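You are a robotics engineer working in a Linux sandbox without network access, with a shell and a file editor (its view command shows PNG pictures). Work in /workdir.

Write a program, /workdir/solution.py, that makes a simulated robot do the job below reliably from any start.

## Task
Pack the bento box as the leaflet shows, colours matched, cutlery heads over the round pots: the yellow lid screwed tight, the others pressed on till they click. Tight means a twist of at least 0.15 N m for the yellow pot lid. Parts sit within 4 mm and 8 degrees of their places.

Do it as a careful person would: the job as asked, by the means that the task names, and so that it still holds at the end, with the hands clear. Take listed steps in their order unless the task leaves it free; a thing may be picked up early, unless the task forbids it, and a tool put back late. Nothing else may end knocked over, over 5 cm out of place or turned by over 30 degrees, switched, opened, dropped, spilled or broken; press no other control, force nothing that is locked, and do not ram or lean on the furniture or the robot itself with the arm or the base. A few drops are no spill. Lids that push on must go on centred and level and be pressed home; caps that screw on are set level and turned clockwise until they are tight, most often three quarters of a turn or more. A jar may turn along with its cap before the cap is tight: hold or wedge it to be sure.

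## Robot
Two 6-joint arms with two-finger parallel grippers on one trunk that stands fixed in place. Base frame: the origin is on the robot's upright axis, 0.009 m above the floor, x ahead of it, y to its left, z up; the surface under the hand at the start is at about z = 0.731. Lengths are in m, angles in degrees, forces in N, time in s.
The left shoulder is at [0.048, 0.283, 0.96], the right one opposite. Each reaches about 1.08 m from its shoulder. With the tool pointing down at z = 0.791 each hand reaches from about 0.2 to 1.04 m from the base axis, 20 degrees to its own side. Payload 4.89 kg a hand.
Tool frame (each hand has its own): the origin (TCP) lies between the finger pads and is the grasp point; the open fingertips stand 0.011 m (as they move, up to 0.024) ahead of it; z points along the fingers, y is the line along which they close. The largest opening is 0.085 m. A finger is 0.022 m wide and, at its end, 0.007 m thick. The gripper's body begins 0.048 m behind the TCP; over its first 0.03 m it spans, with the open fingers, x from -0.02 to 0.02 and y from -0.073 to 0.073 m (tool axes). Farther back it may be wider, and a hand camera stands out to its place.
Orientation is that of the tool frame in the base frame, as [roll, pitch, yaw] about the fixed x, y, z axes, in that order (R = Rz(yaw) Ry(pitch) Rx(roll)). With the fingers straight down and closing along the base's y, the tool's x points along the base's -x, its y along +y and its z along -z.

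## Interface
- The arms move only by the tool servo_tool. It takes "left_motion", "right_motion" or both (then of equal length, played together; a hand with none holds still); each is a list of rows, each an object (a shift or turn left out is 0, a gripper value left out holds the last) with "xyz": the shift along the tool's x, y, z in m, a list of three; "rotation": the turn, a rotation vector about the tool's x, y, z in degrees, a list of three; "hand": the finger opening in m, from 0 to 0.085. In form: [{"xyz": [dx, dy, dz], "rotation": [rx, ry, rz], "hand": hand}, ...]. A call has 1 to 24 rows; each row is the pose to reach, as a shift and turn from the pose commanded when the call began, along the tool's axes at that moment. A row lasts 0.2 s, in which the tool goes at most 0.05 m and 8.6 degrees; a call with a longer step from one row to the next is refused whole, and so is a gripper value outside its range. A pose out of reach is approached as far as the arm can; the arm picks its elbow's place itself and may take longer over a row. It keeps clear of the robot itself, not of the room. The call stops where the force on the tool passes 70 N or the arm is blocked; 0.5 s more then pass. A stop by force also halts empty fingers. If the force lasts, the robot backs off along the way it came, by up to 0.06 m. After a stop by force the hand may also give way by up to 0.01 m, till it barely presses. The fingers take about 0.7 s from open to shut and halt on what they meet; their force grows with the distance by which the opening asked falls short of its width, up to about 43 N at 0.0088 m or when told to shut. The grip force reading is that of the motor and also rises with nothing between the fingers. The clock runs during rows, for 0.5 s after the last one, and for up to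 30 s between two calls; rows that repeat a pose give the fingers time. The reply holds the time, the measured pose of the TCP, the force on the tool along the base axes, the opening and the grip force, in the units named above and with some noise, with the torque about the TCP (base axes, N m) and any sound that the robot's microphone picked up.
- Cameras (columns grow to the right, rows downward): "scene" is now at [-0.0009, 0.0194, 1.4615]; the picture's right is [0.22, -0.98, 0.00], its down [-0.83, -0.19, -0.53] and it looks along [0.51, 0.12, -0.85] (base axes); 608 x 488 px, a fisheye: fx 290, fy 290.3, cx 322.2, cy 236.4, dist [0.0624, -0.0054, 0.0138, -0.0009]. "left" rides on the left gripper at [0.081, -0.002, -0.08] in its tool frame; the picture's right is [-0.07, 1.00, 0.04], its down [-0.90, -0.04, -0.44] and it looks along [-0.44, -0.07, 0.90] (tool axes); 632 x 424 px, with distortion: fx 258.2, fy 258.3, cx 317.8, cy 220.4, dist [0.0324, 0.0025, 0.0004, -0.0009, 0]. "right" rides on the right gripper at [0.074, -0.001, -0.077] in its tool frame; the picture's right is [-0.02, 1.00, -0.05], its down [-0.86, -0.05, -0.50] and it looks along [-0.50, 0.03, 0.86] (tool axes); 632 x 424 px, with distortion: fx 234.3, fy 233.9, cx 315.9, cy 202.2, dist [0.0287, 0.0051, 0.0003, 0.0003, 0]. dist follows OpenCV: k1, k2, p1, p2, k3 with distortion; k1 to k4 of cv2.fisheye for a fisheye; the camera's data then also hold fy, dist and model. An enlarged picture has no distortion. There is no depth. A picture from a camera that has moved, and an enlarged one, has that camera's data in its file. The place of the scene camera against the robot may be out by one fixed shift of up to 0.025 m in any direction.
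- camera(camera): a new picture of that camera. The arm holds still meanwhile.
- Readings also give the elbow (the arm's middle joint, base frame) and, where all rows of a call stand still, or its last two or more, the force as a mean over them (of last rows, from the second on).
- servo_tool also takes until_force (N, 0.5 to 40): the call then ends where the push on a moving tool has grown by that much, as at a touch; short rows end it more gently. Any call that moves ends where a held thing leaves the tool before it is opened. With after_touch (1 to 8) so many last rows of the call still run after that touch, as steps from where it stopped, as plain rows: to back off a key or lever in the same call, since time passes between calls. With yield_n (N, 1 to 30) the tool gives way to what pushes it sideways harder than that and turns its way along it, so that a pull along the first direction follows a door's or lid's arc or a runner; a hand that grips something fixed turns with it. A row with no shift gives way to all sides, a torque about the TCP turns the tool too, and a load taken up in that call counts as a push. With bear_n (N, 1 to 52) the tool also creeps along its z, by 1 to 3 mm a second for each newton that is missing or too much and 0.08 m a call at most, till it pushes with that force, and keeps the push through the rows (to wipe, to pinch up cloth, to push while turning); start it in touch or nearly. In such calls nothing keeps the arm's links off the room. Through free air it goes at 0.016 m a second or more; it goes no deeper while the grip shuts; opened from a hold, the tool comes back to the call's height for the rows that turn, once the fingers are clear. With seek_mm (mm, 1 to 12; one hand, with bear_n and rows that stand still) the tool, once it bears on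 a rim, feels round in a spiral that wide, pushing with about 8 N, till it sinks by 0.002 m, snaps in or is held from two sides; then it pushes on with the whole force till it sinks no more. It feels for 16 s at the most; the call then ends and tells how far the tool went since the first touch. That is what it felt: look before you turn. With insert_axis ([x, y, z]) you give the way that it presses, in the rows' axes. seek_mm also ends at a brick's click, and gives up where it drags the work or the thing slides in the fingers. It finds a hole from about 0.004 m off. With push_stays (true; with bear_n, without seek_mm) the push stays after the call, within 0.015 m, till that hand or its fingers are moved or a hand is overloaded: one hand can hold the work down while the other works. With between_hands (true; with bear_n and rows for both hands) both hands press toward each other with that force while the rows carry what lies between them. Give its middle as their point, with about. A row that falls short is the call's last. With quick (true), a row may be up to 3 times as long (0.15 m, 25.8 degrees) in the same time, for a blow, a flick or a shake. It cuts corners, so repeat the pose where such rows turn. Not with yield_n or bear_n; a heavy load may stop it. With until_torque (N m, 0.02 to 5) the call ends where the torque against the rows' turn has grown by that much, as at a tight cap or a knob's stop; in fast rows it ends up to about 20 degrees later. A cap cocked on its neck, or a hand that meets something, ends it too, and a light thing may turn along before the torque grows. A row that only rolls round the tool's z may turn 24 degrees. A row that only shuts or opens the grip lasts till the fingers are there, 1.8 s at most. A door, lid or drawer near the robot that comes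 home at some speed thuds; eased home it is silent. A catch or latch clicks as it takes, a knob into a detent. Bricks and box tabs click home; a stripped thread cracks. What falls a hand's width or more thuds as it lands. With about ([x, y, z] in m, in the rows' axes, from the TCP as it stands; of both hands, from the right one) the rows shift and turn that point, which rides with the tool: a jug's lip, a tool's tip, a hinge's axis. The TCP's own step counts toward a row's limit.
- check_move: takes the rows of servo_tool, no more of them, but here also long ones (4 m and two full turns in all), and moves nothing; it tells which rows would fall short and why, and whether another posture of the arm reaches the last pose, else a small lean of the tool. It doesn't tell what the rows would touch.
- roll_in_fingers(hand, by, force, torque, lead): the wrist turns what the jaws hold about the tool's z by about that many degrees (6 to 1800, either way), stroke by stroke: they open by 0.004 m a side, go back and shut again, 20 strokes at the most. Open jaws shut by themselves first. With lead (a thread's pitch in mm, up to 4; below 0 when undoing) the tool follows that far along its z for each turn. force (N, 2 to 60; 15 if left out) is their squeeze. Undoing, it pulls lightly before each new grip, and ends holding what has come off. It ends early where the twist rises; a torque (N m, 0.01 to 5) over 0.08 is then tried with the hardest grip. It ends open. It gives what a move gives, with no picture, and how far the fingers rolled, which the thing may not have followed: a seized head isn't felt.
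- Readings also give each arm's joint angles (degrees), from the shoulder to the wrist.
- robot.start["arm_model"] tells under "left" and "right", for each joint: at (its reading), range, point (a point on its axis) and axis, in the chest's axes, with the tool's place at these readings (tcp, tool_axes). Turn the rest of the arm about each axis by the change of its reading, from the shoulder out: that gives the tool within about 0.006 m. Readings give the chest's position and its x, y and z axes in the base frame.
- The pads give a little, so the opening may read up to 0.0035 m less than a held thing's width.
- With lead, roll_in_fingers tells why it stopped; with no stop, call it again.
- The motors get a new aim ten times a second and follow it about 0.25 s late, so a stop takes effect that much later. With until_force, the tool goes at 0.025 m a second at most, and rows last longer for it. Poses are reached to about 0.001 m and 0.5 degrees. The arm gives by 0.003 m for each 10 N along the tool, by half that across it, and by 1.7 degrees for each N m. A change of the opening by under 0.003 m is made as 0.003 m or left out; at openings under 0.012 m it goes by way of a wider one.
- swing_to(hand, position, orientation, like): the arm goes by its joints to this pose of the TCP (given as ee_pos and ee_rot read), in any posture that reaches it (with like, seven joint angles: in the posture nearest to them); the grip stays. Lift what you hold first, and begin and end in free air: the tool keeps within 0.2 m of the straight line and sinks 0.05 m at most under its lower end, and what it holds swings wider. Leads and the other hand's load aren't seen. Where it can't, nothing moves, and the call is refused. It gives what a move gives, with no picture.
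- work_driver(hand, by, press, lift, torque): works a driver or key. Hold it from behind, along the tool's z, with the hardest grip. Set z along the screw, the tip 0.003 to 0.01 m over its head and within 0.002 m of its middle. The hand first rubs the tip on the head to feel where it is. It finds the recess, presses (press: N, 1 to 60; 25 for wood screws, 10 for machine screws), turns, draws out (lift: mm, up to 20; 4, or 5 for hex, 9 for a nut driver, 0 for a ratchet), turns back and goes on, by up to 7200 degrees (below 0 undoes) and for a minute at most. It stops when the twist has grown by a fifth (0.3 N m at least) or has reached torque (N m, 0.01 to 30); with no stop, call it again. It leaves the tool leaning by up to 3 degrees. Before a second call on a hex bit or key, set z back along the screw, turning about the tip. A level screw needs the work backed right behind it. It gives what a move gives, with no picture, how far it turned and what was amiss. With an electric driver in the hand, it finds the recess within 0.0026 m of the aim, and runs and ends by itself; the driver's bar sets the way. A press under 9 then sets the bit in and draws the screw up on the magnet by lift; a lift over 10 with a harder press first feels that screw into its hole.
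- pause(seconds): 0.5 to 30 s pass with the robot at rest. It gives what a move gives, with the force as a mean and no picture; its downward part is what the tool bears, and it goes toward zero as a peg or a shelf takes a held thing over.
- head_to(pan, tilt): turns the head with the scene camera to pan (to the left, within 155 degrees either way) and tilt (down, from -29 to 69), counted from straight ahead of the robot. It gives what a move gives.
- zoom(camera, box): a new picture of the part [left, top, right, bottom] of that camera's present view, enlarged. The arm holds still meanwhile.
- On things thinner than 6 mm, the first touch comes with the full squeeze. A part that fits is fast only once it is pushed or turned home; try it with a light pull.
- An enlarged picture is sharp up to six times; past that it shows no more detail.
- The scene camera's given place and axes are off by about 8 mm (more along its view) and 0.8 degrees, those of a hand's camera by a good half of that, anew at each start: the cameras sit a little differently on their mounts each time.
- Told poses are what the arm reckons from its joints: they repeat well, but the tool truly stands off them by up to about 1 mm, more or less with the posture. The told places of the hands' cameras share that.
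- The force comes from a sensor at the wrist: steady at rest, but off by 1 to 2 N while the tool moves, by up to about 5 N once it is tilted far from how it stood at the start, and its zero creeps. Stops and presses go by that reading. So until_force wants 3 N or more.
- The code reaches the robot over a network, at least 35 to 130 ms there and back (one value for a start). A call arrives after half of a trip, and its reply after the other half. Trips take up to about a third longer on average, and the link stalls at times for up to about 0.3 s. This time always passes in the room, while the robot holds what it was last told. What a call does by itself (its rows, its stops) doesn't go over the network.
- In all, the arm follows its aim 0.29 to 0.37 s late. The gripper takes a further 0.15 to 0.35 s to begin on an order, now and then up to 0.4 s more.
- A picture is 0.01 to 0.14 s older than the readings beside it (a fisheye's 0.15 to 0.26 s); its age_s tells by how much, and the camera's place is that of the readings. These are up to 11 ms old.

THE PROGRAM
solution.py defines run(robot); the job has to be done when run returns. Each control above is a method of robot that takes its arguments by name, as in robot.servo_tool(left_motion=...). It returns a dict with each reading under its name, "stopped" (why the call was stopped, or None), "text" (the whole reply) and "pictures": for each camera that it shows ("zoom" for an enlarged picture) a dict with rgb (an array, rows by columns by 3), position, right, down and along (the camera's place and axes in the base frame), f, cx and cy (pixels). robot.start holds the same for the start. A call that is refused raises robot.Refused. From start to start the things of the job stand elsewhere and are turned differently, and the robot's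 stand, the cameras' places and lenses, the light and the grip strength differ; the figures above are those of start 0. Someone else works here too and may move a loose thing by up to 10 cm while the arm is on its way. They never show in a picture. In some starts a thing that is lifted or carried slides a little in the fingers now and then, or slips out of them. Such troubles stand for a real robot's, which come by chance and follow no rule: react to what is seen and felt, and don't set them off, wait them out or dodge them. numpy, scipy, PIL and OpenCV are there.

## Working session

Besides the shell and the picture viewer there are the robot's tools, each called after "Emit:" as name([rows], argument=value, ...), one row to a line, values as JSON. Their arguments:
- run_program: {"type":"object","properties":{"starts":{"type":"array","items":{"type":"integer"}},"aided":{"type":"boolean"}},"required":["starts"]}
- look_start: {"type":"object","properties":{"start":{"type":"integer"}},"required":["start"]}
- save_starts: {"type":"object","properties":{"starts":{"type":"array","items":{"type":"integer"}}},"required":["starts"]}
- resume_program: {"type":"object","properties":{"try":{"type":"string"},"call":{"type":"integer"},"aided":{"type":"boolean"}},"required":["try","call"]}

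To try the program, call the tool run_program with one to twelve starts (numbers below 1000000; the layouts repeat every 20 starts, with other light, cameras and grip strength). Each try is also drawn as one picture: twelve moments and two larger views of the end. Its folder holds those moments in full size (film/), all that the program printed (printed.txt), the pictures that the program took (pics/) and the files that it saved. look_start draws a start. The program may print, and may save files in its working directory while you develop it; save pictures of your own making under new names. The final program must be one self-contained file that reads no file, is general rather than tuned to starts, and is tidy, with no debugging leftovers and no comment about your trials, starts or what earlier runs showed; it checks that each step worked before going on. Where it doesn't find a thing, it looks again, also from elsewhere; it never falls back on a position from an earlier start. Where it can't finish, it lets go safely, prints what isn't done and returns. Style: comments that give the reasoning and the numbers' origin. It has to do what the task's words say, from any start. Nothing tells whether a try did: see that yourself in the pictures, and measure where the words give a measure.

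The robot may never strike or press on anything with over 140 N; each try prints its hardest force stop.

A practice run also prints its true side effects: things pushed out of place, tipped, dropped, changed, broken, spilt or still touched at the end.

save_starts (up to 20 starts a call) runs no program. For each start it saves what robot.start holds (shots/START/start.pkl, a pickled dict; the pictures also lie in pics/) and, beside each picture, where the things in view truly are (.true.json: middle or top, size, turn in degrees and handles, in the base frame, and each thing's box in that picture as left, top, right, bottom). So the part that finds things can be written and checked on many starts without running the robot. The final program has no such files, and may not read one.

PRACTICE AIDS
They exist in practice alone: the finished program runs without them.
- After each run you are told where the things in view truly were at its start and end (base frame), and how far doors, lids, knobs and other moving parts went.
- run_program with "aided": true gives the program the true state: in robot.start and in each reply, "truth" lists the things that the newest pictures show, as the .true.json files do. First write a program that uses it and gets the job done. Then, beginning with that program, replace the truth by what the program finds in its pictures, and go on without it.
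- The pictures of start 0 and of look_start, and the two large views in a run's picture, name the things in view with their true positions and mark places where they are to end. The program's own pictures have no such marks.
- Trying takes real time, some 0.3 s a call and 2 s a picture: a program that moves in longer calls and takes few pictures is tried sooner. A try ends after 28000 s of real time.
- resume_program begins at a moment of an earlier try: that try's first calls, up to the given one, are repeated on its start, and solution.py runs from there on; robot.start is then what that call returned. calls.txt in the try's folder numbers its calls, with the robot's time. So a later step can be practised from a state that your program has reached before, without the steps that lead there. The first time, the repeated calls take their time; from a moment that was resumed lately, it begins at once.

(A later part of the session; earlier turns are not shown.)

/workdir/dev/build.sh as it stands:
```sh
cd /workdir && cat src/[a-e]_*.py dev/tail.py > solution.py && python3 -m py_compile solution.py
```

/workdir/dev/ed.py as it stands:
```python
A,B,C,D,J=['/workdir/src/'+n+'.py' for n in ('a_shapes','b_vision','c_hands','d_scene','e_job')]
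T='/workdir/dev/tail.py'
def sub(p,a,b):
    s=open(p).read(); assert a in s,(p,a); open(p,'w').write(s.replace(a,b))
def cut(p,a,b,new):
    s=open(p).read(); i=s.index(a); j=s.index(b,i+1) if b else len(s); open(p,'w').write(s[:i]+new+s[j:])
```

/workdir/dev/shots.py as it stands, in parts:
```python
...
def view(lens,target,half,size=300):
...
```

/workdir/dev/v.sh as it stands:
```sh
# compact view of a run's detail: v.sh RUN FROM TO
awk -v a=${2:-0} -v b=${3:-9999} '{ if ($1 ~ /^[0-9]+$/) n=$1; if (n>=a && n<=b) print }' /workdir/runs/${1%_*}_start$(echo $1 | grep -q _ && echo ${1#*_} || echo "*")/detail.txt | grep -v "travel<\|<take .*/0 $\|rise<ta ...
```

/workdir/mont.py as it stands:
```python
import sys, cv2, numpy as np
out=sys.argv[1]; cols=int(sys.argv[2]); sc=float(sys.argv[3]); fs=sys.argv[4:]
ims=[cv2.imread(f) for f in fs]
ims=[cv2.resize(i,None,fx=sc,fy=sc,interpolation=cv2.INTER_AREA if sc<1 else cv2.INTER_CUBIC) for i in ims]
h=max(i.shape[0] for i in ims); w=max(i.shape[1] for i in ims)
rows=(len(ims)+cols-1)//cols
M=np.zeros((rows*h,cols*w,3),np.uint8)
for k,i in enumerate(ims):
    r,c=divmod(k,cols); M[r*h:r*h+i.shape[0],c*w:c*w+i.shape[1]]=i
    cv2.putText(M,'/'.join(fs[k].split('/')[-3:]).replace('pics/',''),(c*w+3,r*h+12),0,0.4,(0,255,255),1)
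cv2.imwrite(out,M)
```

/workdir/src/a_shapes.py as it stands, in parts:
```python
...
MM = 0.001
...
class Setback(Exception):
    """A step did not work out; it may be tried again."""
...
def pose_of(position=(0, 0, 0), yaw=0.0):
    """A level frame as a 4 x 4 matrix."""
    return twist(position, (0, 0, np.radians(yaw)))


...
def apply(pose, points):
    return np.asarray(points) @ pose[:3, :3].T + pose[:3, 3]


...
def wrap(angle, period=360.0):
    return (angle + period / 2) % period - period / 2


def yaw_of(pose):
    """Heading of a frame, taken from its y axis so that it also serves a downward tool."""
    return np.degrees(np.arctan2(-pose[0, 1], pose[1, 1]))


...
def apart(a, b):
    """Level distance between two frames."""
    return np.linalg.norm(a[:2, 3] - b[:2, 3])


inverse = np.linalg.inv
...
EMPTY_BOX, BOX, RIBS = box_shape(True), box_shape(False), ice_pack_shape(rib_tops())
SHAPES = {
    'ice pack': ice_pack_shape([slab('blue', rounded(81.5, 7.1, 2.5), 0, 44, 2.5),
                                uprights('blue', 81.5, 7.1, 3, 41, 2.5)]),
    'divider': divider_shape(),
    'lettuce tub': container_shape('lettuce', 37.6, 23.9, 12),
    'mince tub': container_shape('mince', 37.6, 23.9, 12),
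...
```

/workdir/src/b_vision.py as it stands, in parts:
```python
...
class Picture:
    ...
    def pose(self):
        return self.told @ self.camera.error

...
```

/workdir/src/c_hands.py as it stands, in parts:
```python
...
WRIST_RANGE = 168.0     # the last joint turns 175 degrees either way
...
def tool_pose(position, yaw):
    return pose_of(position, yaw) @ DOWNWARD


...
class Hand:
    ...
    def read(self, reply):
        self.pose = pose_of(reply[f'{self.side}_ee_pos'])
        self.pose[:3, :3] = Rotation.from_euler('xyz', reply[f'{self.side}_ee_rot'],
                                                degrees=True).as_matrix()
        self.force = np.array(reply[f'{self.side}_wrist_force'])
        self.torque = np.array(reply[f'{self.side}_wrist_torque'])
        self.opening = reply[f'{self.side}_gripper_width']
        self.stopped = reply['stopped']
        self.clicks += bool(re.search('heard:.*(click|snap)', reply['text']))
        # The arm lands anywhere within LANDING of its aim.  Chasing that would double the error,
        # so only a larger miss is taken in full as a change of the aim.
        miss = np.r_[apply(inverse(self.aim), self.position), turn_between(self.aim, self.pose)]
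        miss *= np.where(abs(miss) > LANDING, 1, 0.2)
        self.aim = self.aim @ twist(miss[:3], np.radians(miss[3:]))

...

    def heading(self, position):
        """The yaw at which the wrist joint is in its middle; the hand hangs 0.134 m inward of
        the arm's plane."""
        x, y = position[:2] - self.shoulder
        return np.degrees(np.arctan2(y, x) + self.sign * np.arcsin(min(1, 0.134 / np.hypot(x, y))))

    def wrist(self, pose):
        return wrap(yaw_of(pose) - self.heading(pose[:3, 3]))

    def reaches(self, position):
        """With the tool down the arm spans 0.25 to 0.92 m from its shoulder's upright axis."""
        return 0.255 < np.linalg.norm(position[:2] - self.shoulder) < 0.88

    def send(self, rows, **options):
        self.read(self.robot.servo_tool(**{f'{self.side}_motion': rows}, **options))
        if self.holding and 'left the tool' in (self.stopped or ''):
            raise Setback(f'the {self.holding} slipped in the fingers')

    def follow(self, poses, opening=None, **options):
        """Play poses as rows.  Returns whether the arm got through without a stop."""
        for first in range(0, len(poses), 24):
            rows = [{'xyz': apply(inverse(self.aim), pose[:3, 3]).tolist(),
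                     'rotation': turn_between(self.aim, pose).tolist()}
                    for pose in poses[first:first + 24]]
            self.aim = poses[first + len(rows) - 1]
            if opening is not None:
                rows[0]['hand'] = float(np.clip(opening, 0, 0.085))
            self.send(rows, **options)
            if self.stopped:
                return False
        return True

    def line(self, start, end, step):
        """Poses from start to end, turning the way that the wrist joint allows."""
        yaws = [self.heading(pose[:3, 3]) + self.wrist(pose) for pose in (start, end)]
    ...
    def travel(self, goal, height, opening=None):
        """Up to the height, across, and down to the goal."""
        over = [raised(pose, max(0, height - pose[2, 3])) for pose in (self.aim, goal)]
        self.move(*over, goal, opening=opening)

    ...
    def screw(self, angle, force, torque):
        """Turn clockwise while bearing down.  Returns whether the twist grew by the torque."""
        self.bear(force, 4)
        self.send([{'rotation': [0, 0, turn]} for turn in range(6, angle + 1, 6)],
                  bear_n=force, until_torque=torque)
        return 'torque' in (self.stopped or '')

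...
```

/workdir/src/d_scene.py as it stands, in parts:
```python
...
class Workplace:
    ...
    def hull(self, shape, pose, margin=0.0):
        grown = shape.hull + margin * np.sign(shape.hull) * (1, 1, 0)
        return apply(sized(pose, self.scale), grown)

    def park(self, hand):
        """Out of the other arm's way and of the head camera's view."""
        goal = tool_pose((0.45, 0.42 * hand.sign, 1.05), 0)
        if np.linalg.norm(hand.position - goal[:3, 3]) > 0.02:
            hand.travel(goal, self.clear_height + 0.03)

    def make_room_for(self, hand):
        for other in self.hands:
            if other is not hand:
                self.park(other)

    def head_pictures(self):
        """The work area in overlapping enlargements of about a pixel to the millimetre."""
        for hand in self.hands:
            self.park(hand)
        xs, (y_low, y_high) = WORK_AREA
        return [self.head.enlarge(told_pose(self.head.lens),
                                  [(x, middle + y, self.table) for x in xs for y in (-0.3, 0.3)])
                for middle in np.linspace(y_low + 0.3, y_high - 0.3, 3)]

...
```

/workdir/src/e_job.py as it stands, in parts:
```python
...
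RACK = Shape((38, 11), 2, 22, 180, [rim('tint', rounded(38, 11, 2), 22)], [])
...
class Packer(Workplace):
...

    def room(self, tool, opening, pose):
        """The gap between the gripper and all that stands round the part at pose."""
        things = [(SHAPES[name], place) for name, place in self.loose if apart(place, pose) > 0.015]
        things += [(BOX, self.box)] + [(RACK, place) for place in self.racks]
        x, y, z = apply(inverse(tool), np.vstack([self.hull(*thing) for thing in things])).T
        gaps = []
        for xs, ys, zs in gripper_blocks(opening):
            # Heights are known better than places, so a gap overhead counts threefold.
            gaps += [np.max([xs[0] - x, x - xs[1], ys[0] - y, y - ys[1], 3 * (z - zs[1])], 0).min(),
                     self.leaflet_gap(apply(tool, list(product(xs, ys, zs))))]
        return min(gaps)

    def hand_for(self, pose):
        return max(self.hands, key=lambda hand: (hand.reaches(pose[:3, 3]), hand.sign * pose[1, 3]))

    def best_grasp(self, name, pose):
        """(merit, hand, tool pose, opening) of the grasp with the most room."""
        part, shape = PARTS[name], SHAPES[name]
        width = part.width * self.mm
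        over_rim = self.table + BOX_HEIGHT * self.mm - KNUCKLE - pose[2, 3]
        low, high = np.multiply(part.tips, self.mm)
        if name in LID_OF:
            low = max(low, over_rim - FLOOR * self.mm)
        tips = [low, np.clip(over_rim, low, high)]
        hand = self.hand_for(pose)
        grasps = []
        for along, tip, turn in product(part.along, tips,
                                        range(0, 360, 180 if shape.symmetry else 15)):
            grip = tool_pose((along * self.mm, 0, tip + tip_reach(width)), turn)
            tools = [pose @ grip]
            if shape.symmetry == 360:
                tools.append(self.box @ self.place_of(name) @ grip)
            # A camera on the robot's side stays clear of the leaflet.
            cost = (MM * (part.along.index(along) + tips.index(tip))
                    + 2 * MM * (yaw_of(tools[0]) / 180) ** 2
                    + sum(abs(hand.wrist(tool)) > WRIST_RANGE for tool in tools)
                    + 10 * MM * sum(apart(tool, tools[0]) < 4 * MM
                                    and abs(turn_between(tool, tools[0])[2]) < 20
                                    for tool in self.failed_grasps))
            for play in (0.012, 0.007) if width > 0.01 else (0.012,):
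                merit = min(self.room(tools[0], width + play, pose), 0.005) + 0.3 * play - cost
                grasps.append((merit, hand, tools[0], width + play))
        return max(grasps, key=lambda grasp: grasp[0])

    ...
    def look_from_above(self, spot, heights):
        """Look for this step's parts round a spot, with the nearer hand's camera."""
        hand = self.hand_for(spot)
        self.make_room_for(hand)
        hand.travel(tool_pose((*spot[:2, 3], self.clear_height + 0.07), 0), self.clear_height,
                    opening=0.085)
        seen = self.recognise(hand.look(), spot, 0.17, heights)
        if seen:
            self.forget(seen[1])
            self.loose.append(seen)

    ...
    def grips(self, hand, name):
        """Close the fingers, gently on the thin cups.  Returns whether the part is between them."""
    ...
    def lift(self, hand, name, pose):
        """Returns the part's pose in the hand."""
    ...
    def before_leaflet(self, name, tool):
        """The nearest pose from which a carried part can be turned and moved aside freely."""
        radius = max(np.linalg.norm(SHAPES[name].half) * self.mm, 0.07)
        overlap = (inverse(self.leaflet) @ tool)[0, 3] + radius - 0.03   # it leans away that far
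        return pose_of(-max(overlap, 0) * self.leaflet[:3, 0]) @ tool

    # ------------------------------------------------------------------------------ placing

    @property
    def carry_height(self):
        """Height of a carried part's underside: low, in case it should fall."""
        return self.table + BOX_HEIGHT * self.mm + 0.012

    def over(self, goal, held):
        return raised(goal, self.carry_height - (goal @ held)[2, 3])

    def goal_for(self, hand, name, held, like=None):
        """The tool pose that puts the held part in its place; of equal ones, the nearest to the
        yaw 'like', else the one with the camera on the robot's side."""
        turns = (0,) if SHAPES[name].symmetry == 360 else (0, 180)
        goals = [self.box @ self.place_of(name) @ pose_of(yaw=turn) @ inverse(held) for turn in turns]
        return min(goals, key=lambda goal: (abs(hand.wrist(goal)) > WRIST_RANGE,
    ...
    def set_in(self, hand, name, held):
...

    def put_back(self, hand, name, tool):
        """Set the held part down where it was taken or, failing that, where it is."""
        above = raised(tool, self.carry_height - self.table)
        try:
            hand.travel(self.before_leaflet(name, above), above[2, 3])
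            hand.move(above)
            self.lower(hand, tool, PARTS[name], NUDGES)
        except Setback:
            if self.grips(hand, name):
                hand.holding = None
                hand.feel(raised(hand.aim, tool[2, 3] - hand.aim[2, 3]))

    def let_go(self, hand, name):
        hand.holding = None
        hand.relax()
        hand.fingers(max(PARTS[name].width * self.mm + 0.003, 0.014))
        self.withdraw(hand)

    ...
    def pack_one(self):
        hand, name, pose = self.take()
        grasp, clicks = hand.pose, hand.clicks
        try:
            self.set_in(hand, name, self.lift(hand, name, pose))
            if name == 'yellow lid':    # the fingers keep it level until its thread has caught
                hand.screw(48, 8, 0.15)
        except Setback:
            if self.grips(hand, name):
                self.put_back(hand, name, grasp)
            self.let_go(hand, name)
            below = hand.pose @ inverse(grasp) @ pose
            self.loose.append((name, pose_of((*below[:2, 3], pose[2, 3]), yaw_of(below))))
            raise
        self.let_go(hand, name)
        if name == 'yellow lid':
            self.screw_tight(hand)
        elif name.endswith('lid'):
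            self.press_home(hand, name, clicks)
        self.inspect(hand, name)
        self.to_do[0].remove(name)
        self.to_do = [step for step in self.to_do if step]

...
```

```bash
cd /workdir && python3 - <<'EOF'
exec(open('/workdir/dev/ed.py').read())
sub(C,"""        self.stopped = reply['stopped']
""","""        self.joints = np.array(reply[f'{self.side}_joint angles'])
        self.stopped = reply['stopped']
""")
sub(C,"""    def heading(self, position):""",'''    @property
    def flipped(self):
        """Whether the hand hangs 0.1 m behind its wrist, and not ahead of it."""
        return self.joints[5] < 0

    def heading(self, position):''')
sub(C,"""        return np.degrees(np.arctan2(y, x) + self.sign * np.arcsin(min(1, 0.134 / np.hypot(x, y))))
""","""        inward = self.sign * np.arcsin(min(1, 0.134 / np.hypot(x, y)))
        return np.degrees(np.arctan2(y, x) + inward) + 180 * self.flipped
""")
cut(C,"    def reaches(self","    def send(",'''    def is_near(self, pose):
        """At the table's level the arm gets within 0.28 m of its shoulder's axis only flipped."""
        return np.linalg.norm(pose[:2, 3] - self.shoulder) < 0.29

    def flip(self, height):
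        """Swing the wrist over, which also turns the hand by half a turn."""
        position = np.r_[self.shoulder + (0.3, 0), height]
        yaw = self.heading(position)
        self.travel(tool_pose(position, yaw), height)
        like = self.joints - np.sign(self.joints[5]) * np.array((0, 0, 0, 0, 180, 180, 0))
        self.aim = tool_pose(position, yaw + 180)
        self.read(self.robot.swing_to(hand=self.side, position=position.tolist(),
                                      orientation=[180, 0, float(wrap(yaw))], like=like.tolist()))

''')
sub(C,"""            if self.stopped:
                return False
        return True
""","""            if self.stopped:
                return False
            if np.linalg.norm(self.position - goal[:3, 3]) > 0.01:
                raise Setback(f'the {self.side} hand does not reach that far')
        return True
""")
sub(C,"            self.aim = poses[first + len(rows) - 1]\n","            self.aim = goal = poses[first + len(rows) - 1]\n")
cut(D,"    def park(self","    def head_pictures",'''    def set_wrist(self, hand, flipped):
        if hand.flipped != flipped:
            hand.flip(self.clear_height + 0.07)     # the swing may sink by 50 mm

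    def park(self, hand):
        """Out of the other arm's way and of the head camera's view."""
        self.set_wrist(hand, False)
        goal = tool_pose((0.45, 0.42 * hand.sign, 1.05), 0)
        if np.linalg.norm(hand.position - goal[:3, 3]) > 0.02:
            hand.travel(goal, self.clear_height + 0.03)

    def make_ready(self, hand, flipped=False):
        self.park(self.hands[hand.side == 'left'])
        self.set_wrist(hand, flipped)

''')
sub(D,"self.make_room_for(hand)","self.make_ready(hand)")
sub(J,"""            self.make_room_for(hand)
            height =""","""            self.make_ready(hand, hand.is_near(tool))
            height =""")
sub(J,"self.make_room_for(hand)","self.make_ready(hand)")
sub(J,"key=lambda hand: (hand.reaches(pose[:3, 3]), hand.sign * pose[1, 3]))","key=lambda hand: hand.sign * pose[1, 3])")
sub(J,"""                    + sum(abs(hand.wrist(tool)) > WRIST_RANGE for tool in tools)
""","""                    + 3 * MM * hand.is_near(tools[0])
                    + sum(abs(wrap(hand.wrist(tool) + 180 * (hand.is_near(tool) != hand.flipped)))
                          > WRIST_RANGE for tool in tools)
""")
sub(J,'''    def room(self, tool, opening, pose):
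        """The gap between the gripper and all that stands round the part at pose."""
        things = [(SHAPES[name], place) for name, place in self.loose if apart(place, pose) > 0.015]
        things += [(BOX, self.box)] + [(RACK, place) for place in self.racks]
        x, y, z = apply(inverse(tool), np.vstack([self.hull(*thing) for thing in things])).T
''','''    def obstacles(self, pose):
        """Points on all that stands round the part at pose."""
        things = [(SHAPES[name], place) for name, place in self.loose if apart(place, pose) > 0.015]
        things += [(BOX, self.box)] + [(RACK, place) for place in self.racks]
        return np.vstack([self.hull(*thing) for thing in things])

    def room(self, tool, opening, pose):
        """The gap between the gripper and all that stands round the part at pose."""
        x, y, z = apply(inverse(tool), self.obstacles(pose)).T
''')
sub(J,"""    def let_go(self""",'''    def set_aside(self, hand, name, pose, grasp, place):
        """Part with a thing that was taken at pose, with the tool at grasp; at place if it can."""
        if self.grips(hand, name):
            self.put_down(hand, name, place @ inverse(pose) @ grasp)
        self.let_go(hand, name)
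        below = hand.pose @ inverse(grasp) @ pose
        self.loose.append((name, pose_of((*below[:2, 3], place[2, 3]), yaw_of(below))))

    def free_place(self, hand, name, pose):
        """The place with the most room for a part, further ahead or further in on the table."""
        points = self.obstacles(pose)
        tops = np.array([place[:3, 3] for _, place in self.loose] + [self.box[:3, 3]])

        def merit(place):
            local = apply(inverse(place), np.vstack([points, tops]))[:, :2]
            gap = (abs(local) - SHAPES[name].half * self.mm).max(1).min()
            near = any(hand.is_near(place @ pose_of((x, 0, 0))) for x in (-0.03, 0, 0.03))
            return min(gap, 0.04) - 0.02 * apart(place, pose) - near

        return max((pose_of((x, -hand.sign * y, self.table - pose[2, 3])) @ pose
                    for x, y in product(np.arange(0, 0.25, 0.015), repeat=2)), key=merit)

    def let_go(self''')
sub(J,'''    def put_back(self, hand, name, tool):
        """Set the held part down where it was taken or, failing that, where it is."""''','''    def put_down(self, hand, name, tool):
        """Set the held part down with the tool at this pose or, failing that, where it is."""''')
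cut(J,"        try:\n            self.set_in(","        self.let_go(hand, name)\n        if name == 'yellow lid':",'''        try:
            held = self.lift(hand, name, pose)
            if hand.flipped:            # in which posture it does not get to the box
                return self.set_aside(hand, name, pose, grasp, self.free_place(hand, name, pose))
            self.set_in(hand, name, held)
            if name == 'yellow lid':    # the fingers keep it level until its thread has caught
                hand.screw(48, 8, 0.15)
        except Setback:
            self.set_aside(hand, name, pose, grasp, pose)
            raise
''')
EOF
sh dev/build.sh; echo '{"state":"/workdir/runs/033_start11/state/453.pkl"}' > dev/cfg.json
```

```text
(no output)
```

Emit:
resume_program(try="033_start11", call=453, aided=true)

```text
start 11: the program ran to its end; ended at 1102 s after 146 calls; force stops 0; side effects: none; picture: runs/036_start11/film.png
truly, at the start (base frame, m): bento box middle [0.571, 0.138, 0.783], turned 8.0 degrees; ice pack middle [0.347, 0.139, 0.768], turned -155.0 degrees; divider middle [0.573, -0.13, 0.774], turned 88.0 degrees; divider middle [0.613, -0.12, 0.774], turned 87.0 degrees; lettuce tub middle [0.511, -0.238, 0.765], turned 147.0 degrees; mince tub middle [0.382, -0.059, 0.765], turned 88.0 degrees; salsa pot middle [0.389, -0.35, 0.765], turned -16.0 degrees; dressing pot middle [0.661, -0.042, 0.765], turned -9.0 degrees; travel fork middle [0.278, 0.462, 0.749], turned -93.0 degrees; travel spoon middle [0.326, 0.314, 0.749], turned 99.0 degrees; cutlery rest middle [0.412, 0.426, 0.752], turned -88.0 degrees; green tub lid middle [0.359, -0.184, 0.75], turned 109.0 degrees; brown tub lid middle [0.492,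 -0.106, 0.75], turned 75.0 degrees; red pot lid middle [0.692, -0.205, 0.75], turned 78.0 degrees; yellow pot lid middle [0.464, -0.385, 0.75], turned -92.0 degrees; bento lid middle [0.589, 0.409, 0.764], turned -90.0 degrees
truly, at the end (base frame, m): bento box middle [0.571, 0.139, 0.783], turned 8.0 degrees; ice pack middle [0.571, 0.14, 0.772], turned -172.0 degrees; salsa pot middle [0.627, 0.195, 0.769], turned -98.0 degrees; dressing pot middle [0.641, 0.103, 0.769], turned -93.0 degrees; cutlery rest middle [0.57, 0.138, 0.804], turned 8.0 degrees; green tub lid middle [0.502, 0.176, 0.787], turned -172.0 degrees; brown tub lid middle [0.515, 0.084, 0.787], turned 8.0 degrees; red pot lid middle [0.627, 0.195, 0.787], turned -4.0 degrees; yellow pot lid middle [0.641, 0.103, 0.787], turned 34.0 degrees; bento lid middle [0.571, 0.139, 0.833], turned -172.0 degrees; divider rack middle [0.593, -0.119, 0.754], turned -92.0 degrees
left: [] calls 599 cpu 5
```

```bash
cd /workdir && python3 dev/sum.py 036_11 | cut -c1-200; W=170 sh dev/v.sh 033_13 484 502 | grep -v search;  cd runs/033_start13/dbg; grep "^scale" ../detail.txt;  python3 ../../../mont.py /workdir/tmp/a.png 3 0.9 049.jpg 490.jpg ../../033_start14/dbg/049.jpg
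```

```text
## 036_start11
   460 fork room 152.9 | [-0.4 -0.1 -0.1]
   481 fork room 94.3 | LOW 491 fit find_box box 0.69 | LOW 495 fit find_box box 0.69 | held 0.85/0.99 | NUDGES 4 False off [-1.2 -0.2 -3.2] | LOW 516 fit find_box box 0.69 | held 0.77/0.97 seen [0.2 
   543 spoon room 69.5 | held 0.86/0.96 | [0.5 -0.2 -2.1] | insp 0.96 1.3 -0.1
   571 box lid room 94.9 | held 0.73/0.73 seen [0.2 0.4 -0.0] tilt 0.3 true [2.3 -0.3 -0.8] 0 | [-0.6 0.1 -1.1] | h3.0 | snap['30'] | insp 0.71 -1.0 -0.1
!!!! 599 left: [] calls 599 cpu 5
== approach fork [662.0 239.8 742.7] -2.7 merit -6.5 room -9.1
489 l feel<take 16 p [641.7 240.9 784.9] [-179.8 -0.1 177.5] F [0.6 0.2 0.0] T [0.00 0.08 0.01] w 23.7/0 stopped in row 16 
 490 fit take fork 0.91 d [0.1 0.1 0.0] [0.0 0.0 0.0] at [662.1 240.0 742.7] -2.6
 487 fit take fork 0.95 d [-0.1 -0.1 -0.0] [0.0 0.0 -0.0] at [662.0 239.9 742.6] -2.7
!!!! 491 the fingers did not get round the fork; trying again
492 l move<rise<withdraw 5 p [641.1 240.8 800.5] [-179.9 -0.1 177.5] F [0.6 0.1 -0.4] T [-0.01 0.09 -0.01] w 23.7/0 
493 l move<rise<withdraw 5 p [641.0 240.6 854.2] [-179.9 -0.1 177.5] F [0.9 0.3 -0.1] T [-0.03 0.13 0.00] w 23.7/0 
== approach fork [662.0 239.9 742.7] -2.7 merit -7.5 room -9.1
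499 l feel<take 16 p [653.1 239.7 790.2] [-179.7 0.1 176.9] F [0.2 0.5 0.5] T [-0.02 0.06 0.02] w 22.9/0 stopped in row 16 
 500 fit take fork 0.93 d [0.2 -0.2 0.0] [0.0 0.0 0.0] at [662.2 239.6 742.7] -2.6
 497 fit take fork 1.00 d [-0.3 0.1 0.2] [0.0 0.0 -0.0] at [661.9 239.8 742.9] -2.7
!!!! 501 the fingers did not get round the fork; trying again
502 l move<rise<withdraw 5 p [652.4 240.1 805.5] [-179.9 0.0 176.9] F [0.7 0.5 -0.1] T [-0.07 0.08 0.00] w 23.1/0 
scale 0.9528 table 0.7427 brown lid [701 -288] 102; lettuce tub [486 -272] 52; red lid [468 27] 0; box lid [727 426] 56; yellow lid [614 -407] 0; ice pack [470 233] 99; salsa pot [511 -167] 0; green lid [504 -343] 22; spoon [673 243] -4; dressing pot [783 -121] 0; cutlery rest [527 393] -95; divider [645 -119] 73; divider [705 -117] 72; fork [468 478] 77; mince tub [745 -144] 72
```

View /workdir/tmp/a.png

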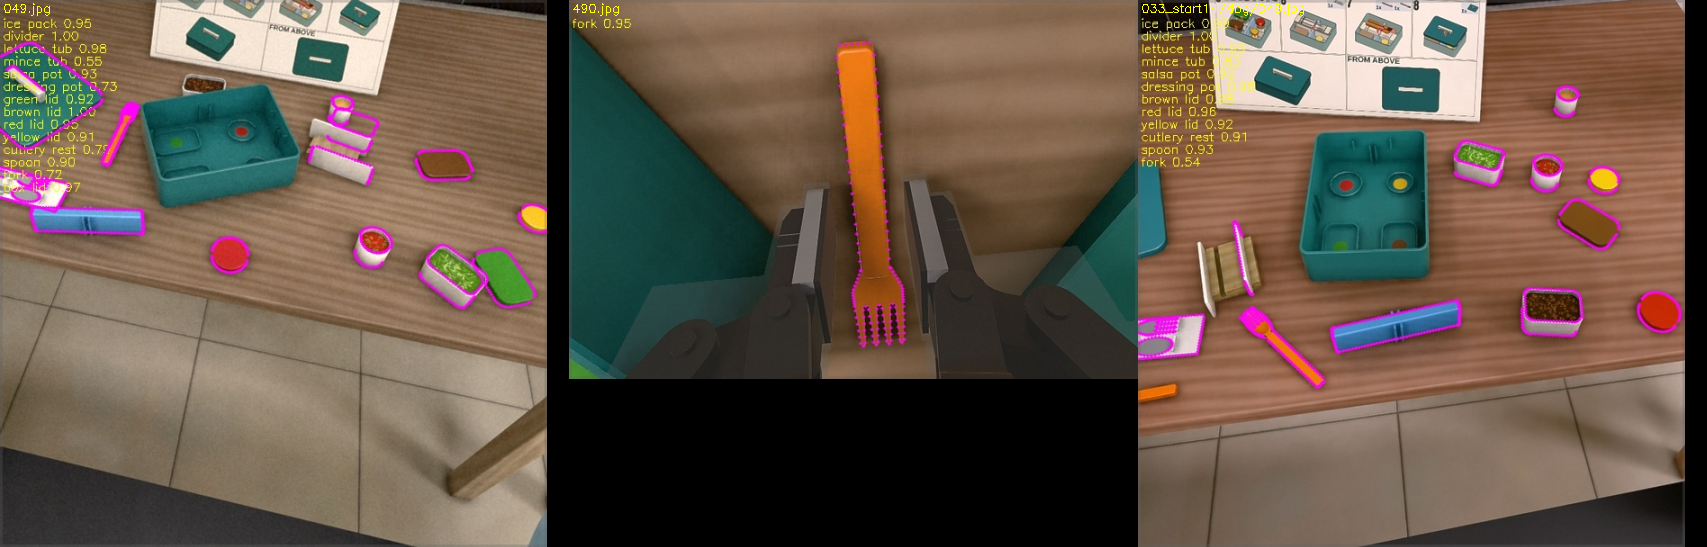

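```bash
cd /workdir && for r in "032_85 90 118" "033_12 92 120" "031_69 119 147"; do echo "# $r"; W=135 sh dev/v.sh $r | grep -v "fit held\|move<\|grips\|search" | awk '/feel/ && !/stopped/ {next} {print}' | sed 's/feel<lower<set_in//; s/ w 4.*//'; done
```

```text
# 032_85 90 118
 93 fit find_box box 1.00 d [0.2 -0.2 -0.4] [0.0 0.0 -0.1] at [492.8 83.4 738.8] -100.0
 93 fit remeasure ribs 0.81 d [1.4 0.0 0.0] [0.0 0.0 -1.3] at [492.7 83.5 743.4] -11.8
== held divider seen [-0.0 0.3 1.6] tilt 0.3 true [-0.4 -0.1 0.2] 0
97 l  24 p [481.9 22.0 840.2] [179.8 0.1 -99.8] F [-0.2 0.1 0.8] T [0.00 -0.04 -0.01]
99 l  24 p [482.0 21.9 840.2] [179.8 0.2 -99.3] F [0.4 0.5 1.8] T [0.00 0.04 -0.02]
101 l  24 p [482.8 22.2 840.3] [180.0 -0.2 -100.8] F [0.0 0.0 0.9] T [0.04 0.00 -0.02]
103 l  24 p [481.0 22.6 840.2] [180.0 -0.1 -99.9] F [0.3 0.0 0.7] T [0.05 0.02 -0.01]
105 l  24 p [483.4 22.3 840.1] [180.0 -0.3 -99.9] F [0.2 0.2 1.2] T [-0.08 0.03 0.02]
== lower divider False off [-0.1 -1.1 -43.2] [0.0 0.3 -0.0]
 108 fit find_box box 1.00 d [0.0 0.0 -0.4] [0.0 0.0 0.0] at [492.8 83.4 738.8] -100.0
 108 fit remeasure ribs 0.69 d [-0.1 0.0 0.0] [0.0 0.0 1.3] at [492.6 83.5 743.4] -10.6
== held divider seen [-0.1 0.1 -0.1] tilt 0.2 true [-0.4 -0.5 -0.8] 0
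114 l  7 p [482.1 22.0 796.1] [179.7 0.2 -99.9] F [0.2 -0.4 1.3] T [-0.03 0.03 -0.01]
== lower divider True off [0.3 0.2 0.7] [-0.2 -0.2 0.0]
115 l fingers<let_go 2 p [482.1 22.0 796.1] [179.7 0.2 -99.9] F [0.3 0.0 0.6] T [-0.02 0.04 -0.01] w 14.1/0 
# 033_12 92 120
 95 fit find_box box 0.96 d [-0.4 0.0 -0.1] [0.0 0.0 -0.0] at [620.0 81.3 729.8] 18.3
 95 fit remeasure ribs 0.88 d [0.2 0.0 0.0] [0.0 0.0 0.2] at [620.0 80.6 734.2] 108.4
== held divider seen [0.1 0.5 1.1] tilt 0.3
99 r  24 p [680.9 101.1 832.1] [179.9 0.2 -161.6] F [-0.2 -0.2 -0.2] T [0.01 -0.06 0.01]
101 r  24 p [681.1 100.1 832.5] [179.9 0.1 -160.5] F [-0.5 0.0 1.5] T [0.01 -0.03 0.00]
103 r  24 p [681.0 101.2 832.2] [179.9 -0.1 -162.0] F [-0.3 -0.1 0.7] T [0.00 -0.03 0.01]
105 r  24 p [681.0 101.1 832.2] [179.9 -0.1 -161.5] F [-0.3 0.0 0.5] T [0.00 -0.04 0.00]
107 r  24 p [681.7 99.9 832.7] [179.9 0.1 -161.5] F [-0.8 -0.1 1.5] T [0.04 -0.14 0.01]
== lower divider False off [-0.6 -0.8 -44.5] [-0.1 -0.1 0.0]
 110 fit find_box box 0.96 d [0.4 -0.2 -0.1] [0.0 0.0 0.0] at [620.5 81.2 729.7] 18.3
 110 fit remeasure ribs 0.82 d [-0.1 0.0 0.0] [0.0 0.0 0.8] at [620.5 80.5 734.2] 109.2
== held divider seen [-0.1 -0.4 0.0] tilt 0.1
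116 r  7 p [681.1 100.8 787.4] [179.9 0.1 -161.5] F [-0.6 -0.2 1.0] T [0.05 -0.12 0.03]
== lower divider True off [-0.0 0.0 0.8] [-0.1 -0.1 0.1]
117 r fingers<let_go 2 p [681.1 100.8 787.4] [179.9 0.1 -161.5] F [-0.8 0.0 0.4] T [0.01 -0.13 0.04] w 14.1/0 
# 031_69 119 147
 123 fit find_box box 1.00 d [0.2 -0.0 0.0] [0.0 0.0 -0.0] at [649.1 -123.7 737.4] -98.3
 123 fit remeasure ribs 0.92 d [0.1 -0.0 0.0] [0.0 0.0 0.2] at [649.1 -123.3 741.1] -7.4
== held divider seen [0.1 0.2 1.0] tilt 0.3 true [-0.2 -0.5 -0.2] 0
127 r  24 p [657.4 -70.0 828.7] [179.8 0.2 -98.5] F [0.7 0.2 0.4] T [0.04 0.04 0.01] w 3.6/31 stopped in row 22 
129 r  24 p [658.4 -71.0 828.8] [-179.7 0.1 -97.4] F [0.9 0.2 0.8] T [-0.03 0.11 0.00] w 3.6/31 stopped in row 6 (
131 r  24 p [656.2 -70.3 828.7] [180.0 0.0 -99.0] F [1.0 -0.4 1.0] T [0.03 0.12 0.03] w 3.6/31 stopped in row 6 (
133 r  24 p [656.6 -70.0 828.6] [180.0 0.0 -98.5] F [0.9 0.0 1.2] T [-0.04 0.10 0.02] w 3.6/32 stopped in row 6 (
135 r  24 p [658.1 -70.8 828.7] [180.0 0.1 -98.5] F [1.2 -0.6 0.8] T [0.12 0.16 0.02] w 3.6/32 stopped in row 6 (
== lower divider False off [0.2 -1.1 -38.3] [0.0 -0.1 0.1]
 138 fit find_box box 1.00 d [0.1 -0.1 -0.0] [0.0 0.0 0.0] at [648.9 -123.7 737.3] -98.2
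 138 fit remeasure ribs 0.87 d [-0.1 0.0 0.0] [0.0 0.0 -0.2] at [648.9 -123.3 741.1] -7.6
== held divider seen [0.2 0.1 0.1] tilt 0.0 true [-0.2 -0.8 -1.0] 0
143 r  24 p [657.2 -70.0 790.0] [180.0 0.1 -98.6] F [0.9 -0.7 1.3] T [0.11 0.10 0.01] w 3.6/32 stopped in row 24 
== lower divider True off [-0.3 -0.2 0.4] [-0.0 -0.1 0.2]
144 r fingers<let_go 2 p [657.2 -70.0 790.0] [180.0 0.0 -98.6] F [0.8 -0.2 0.1] T [0.00 0.12 0.02] w 14.0/0 
```

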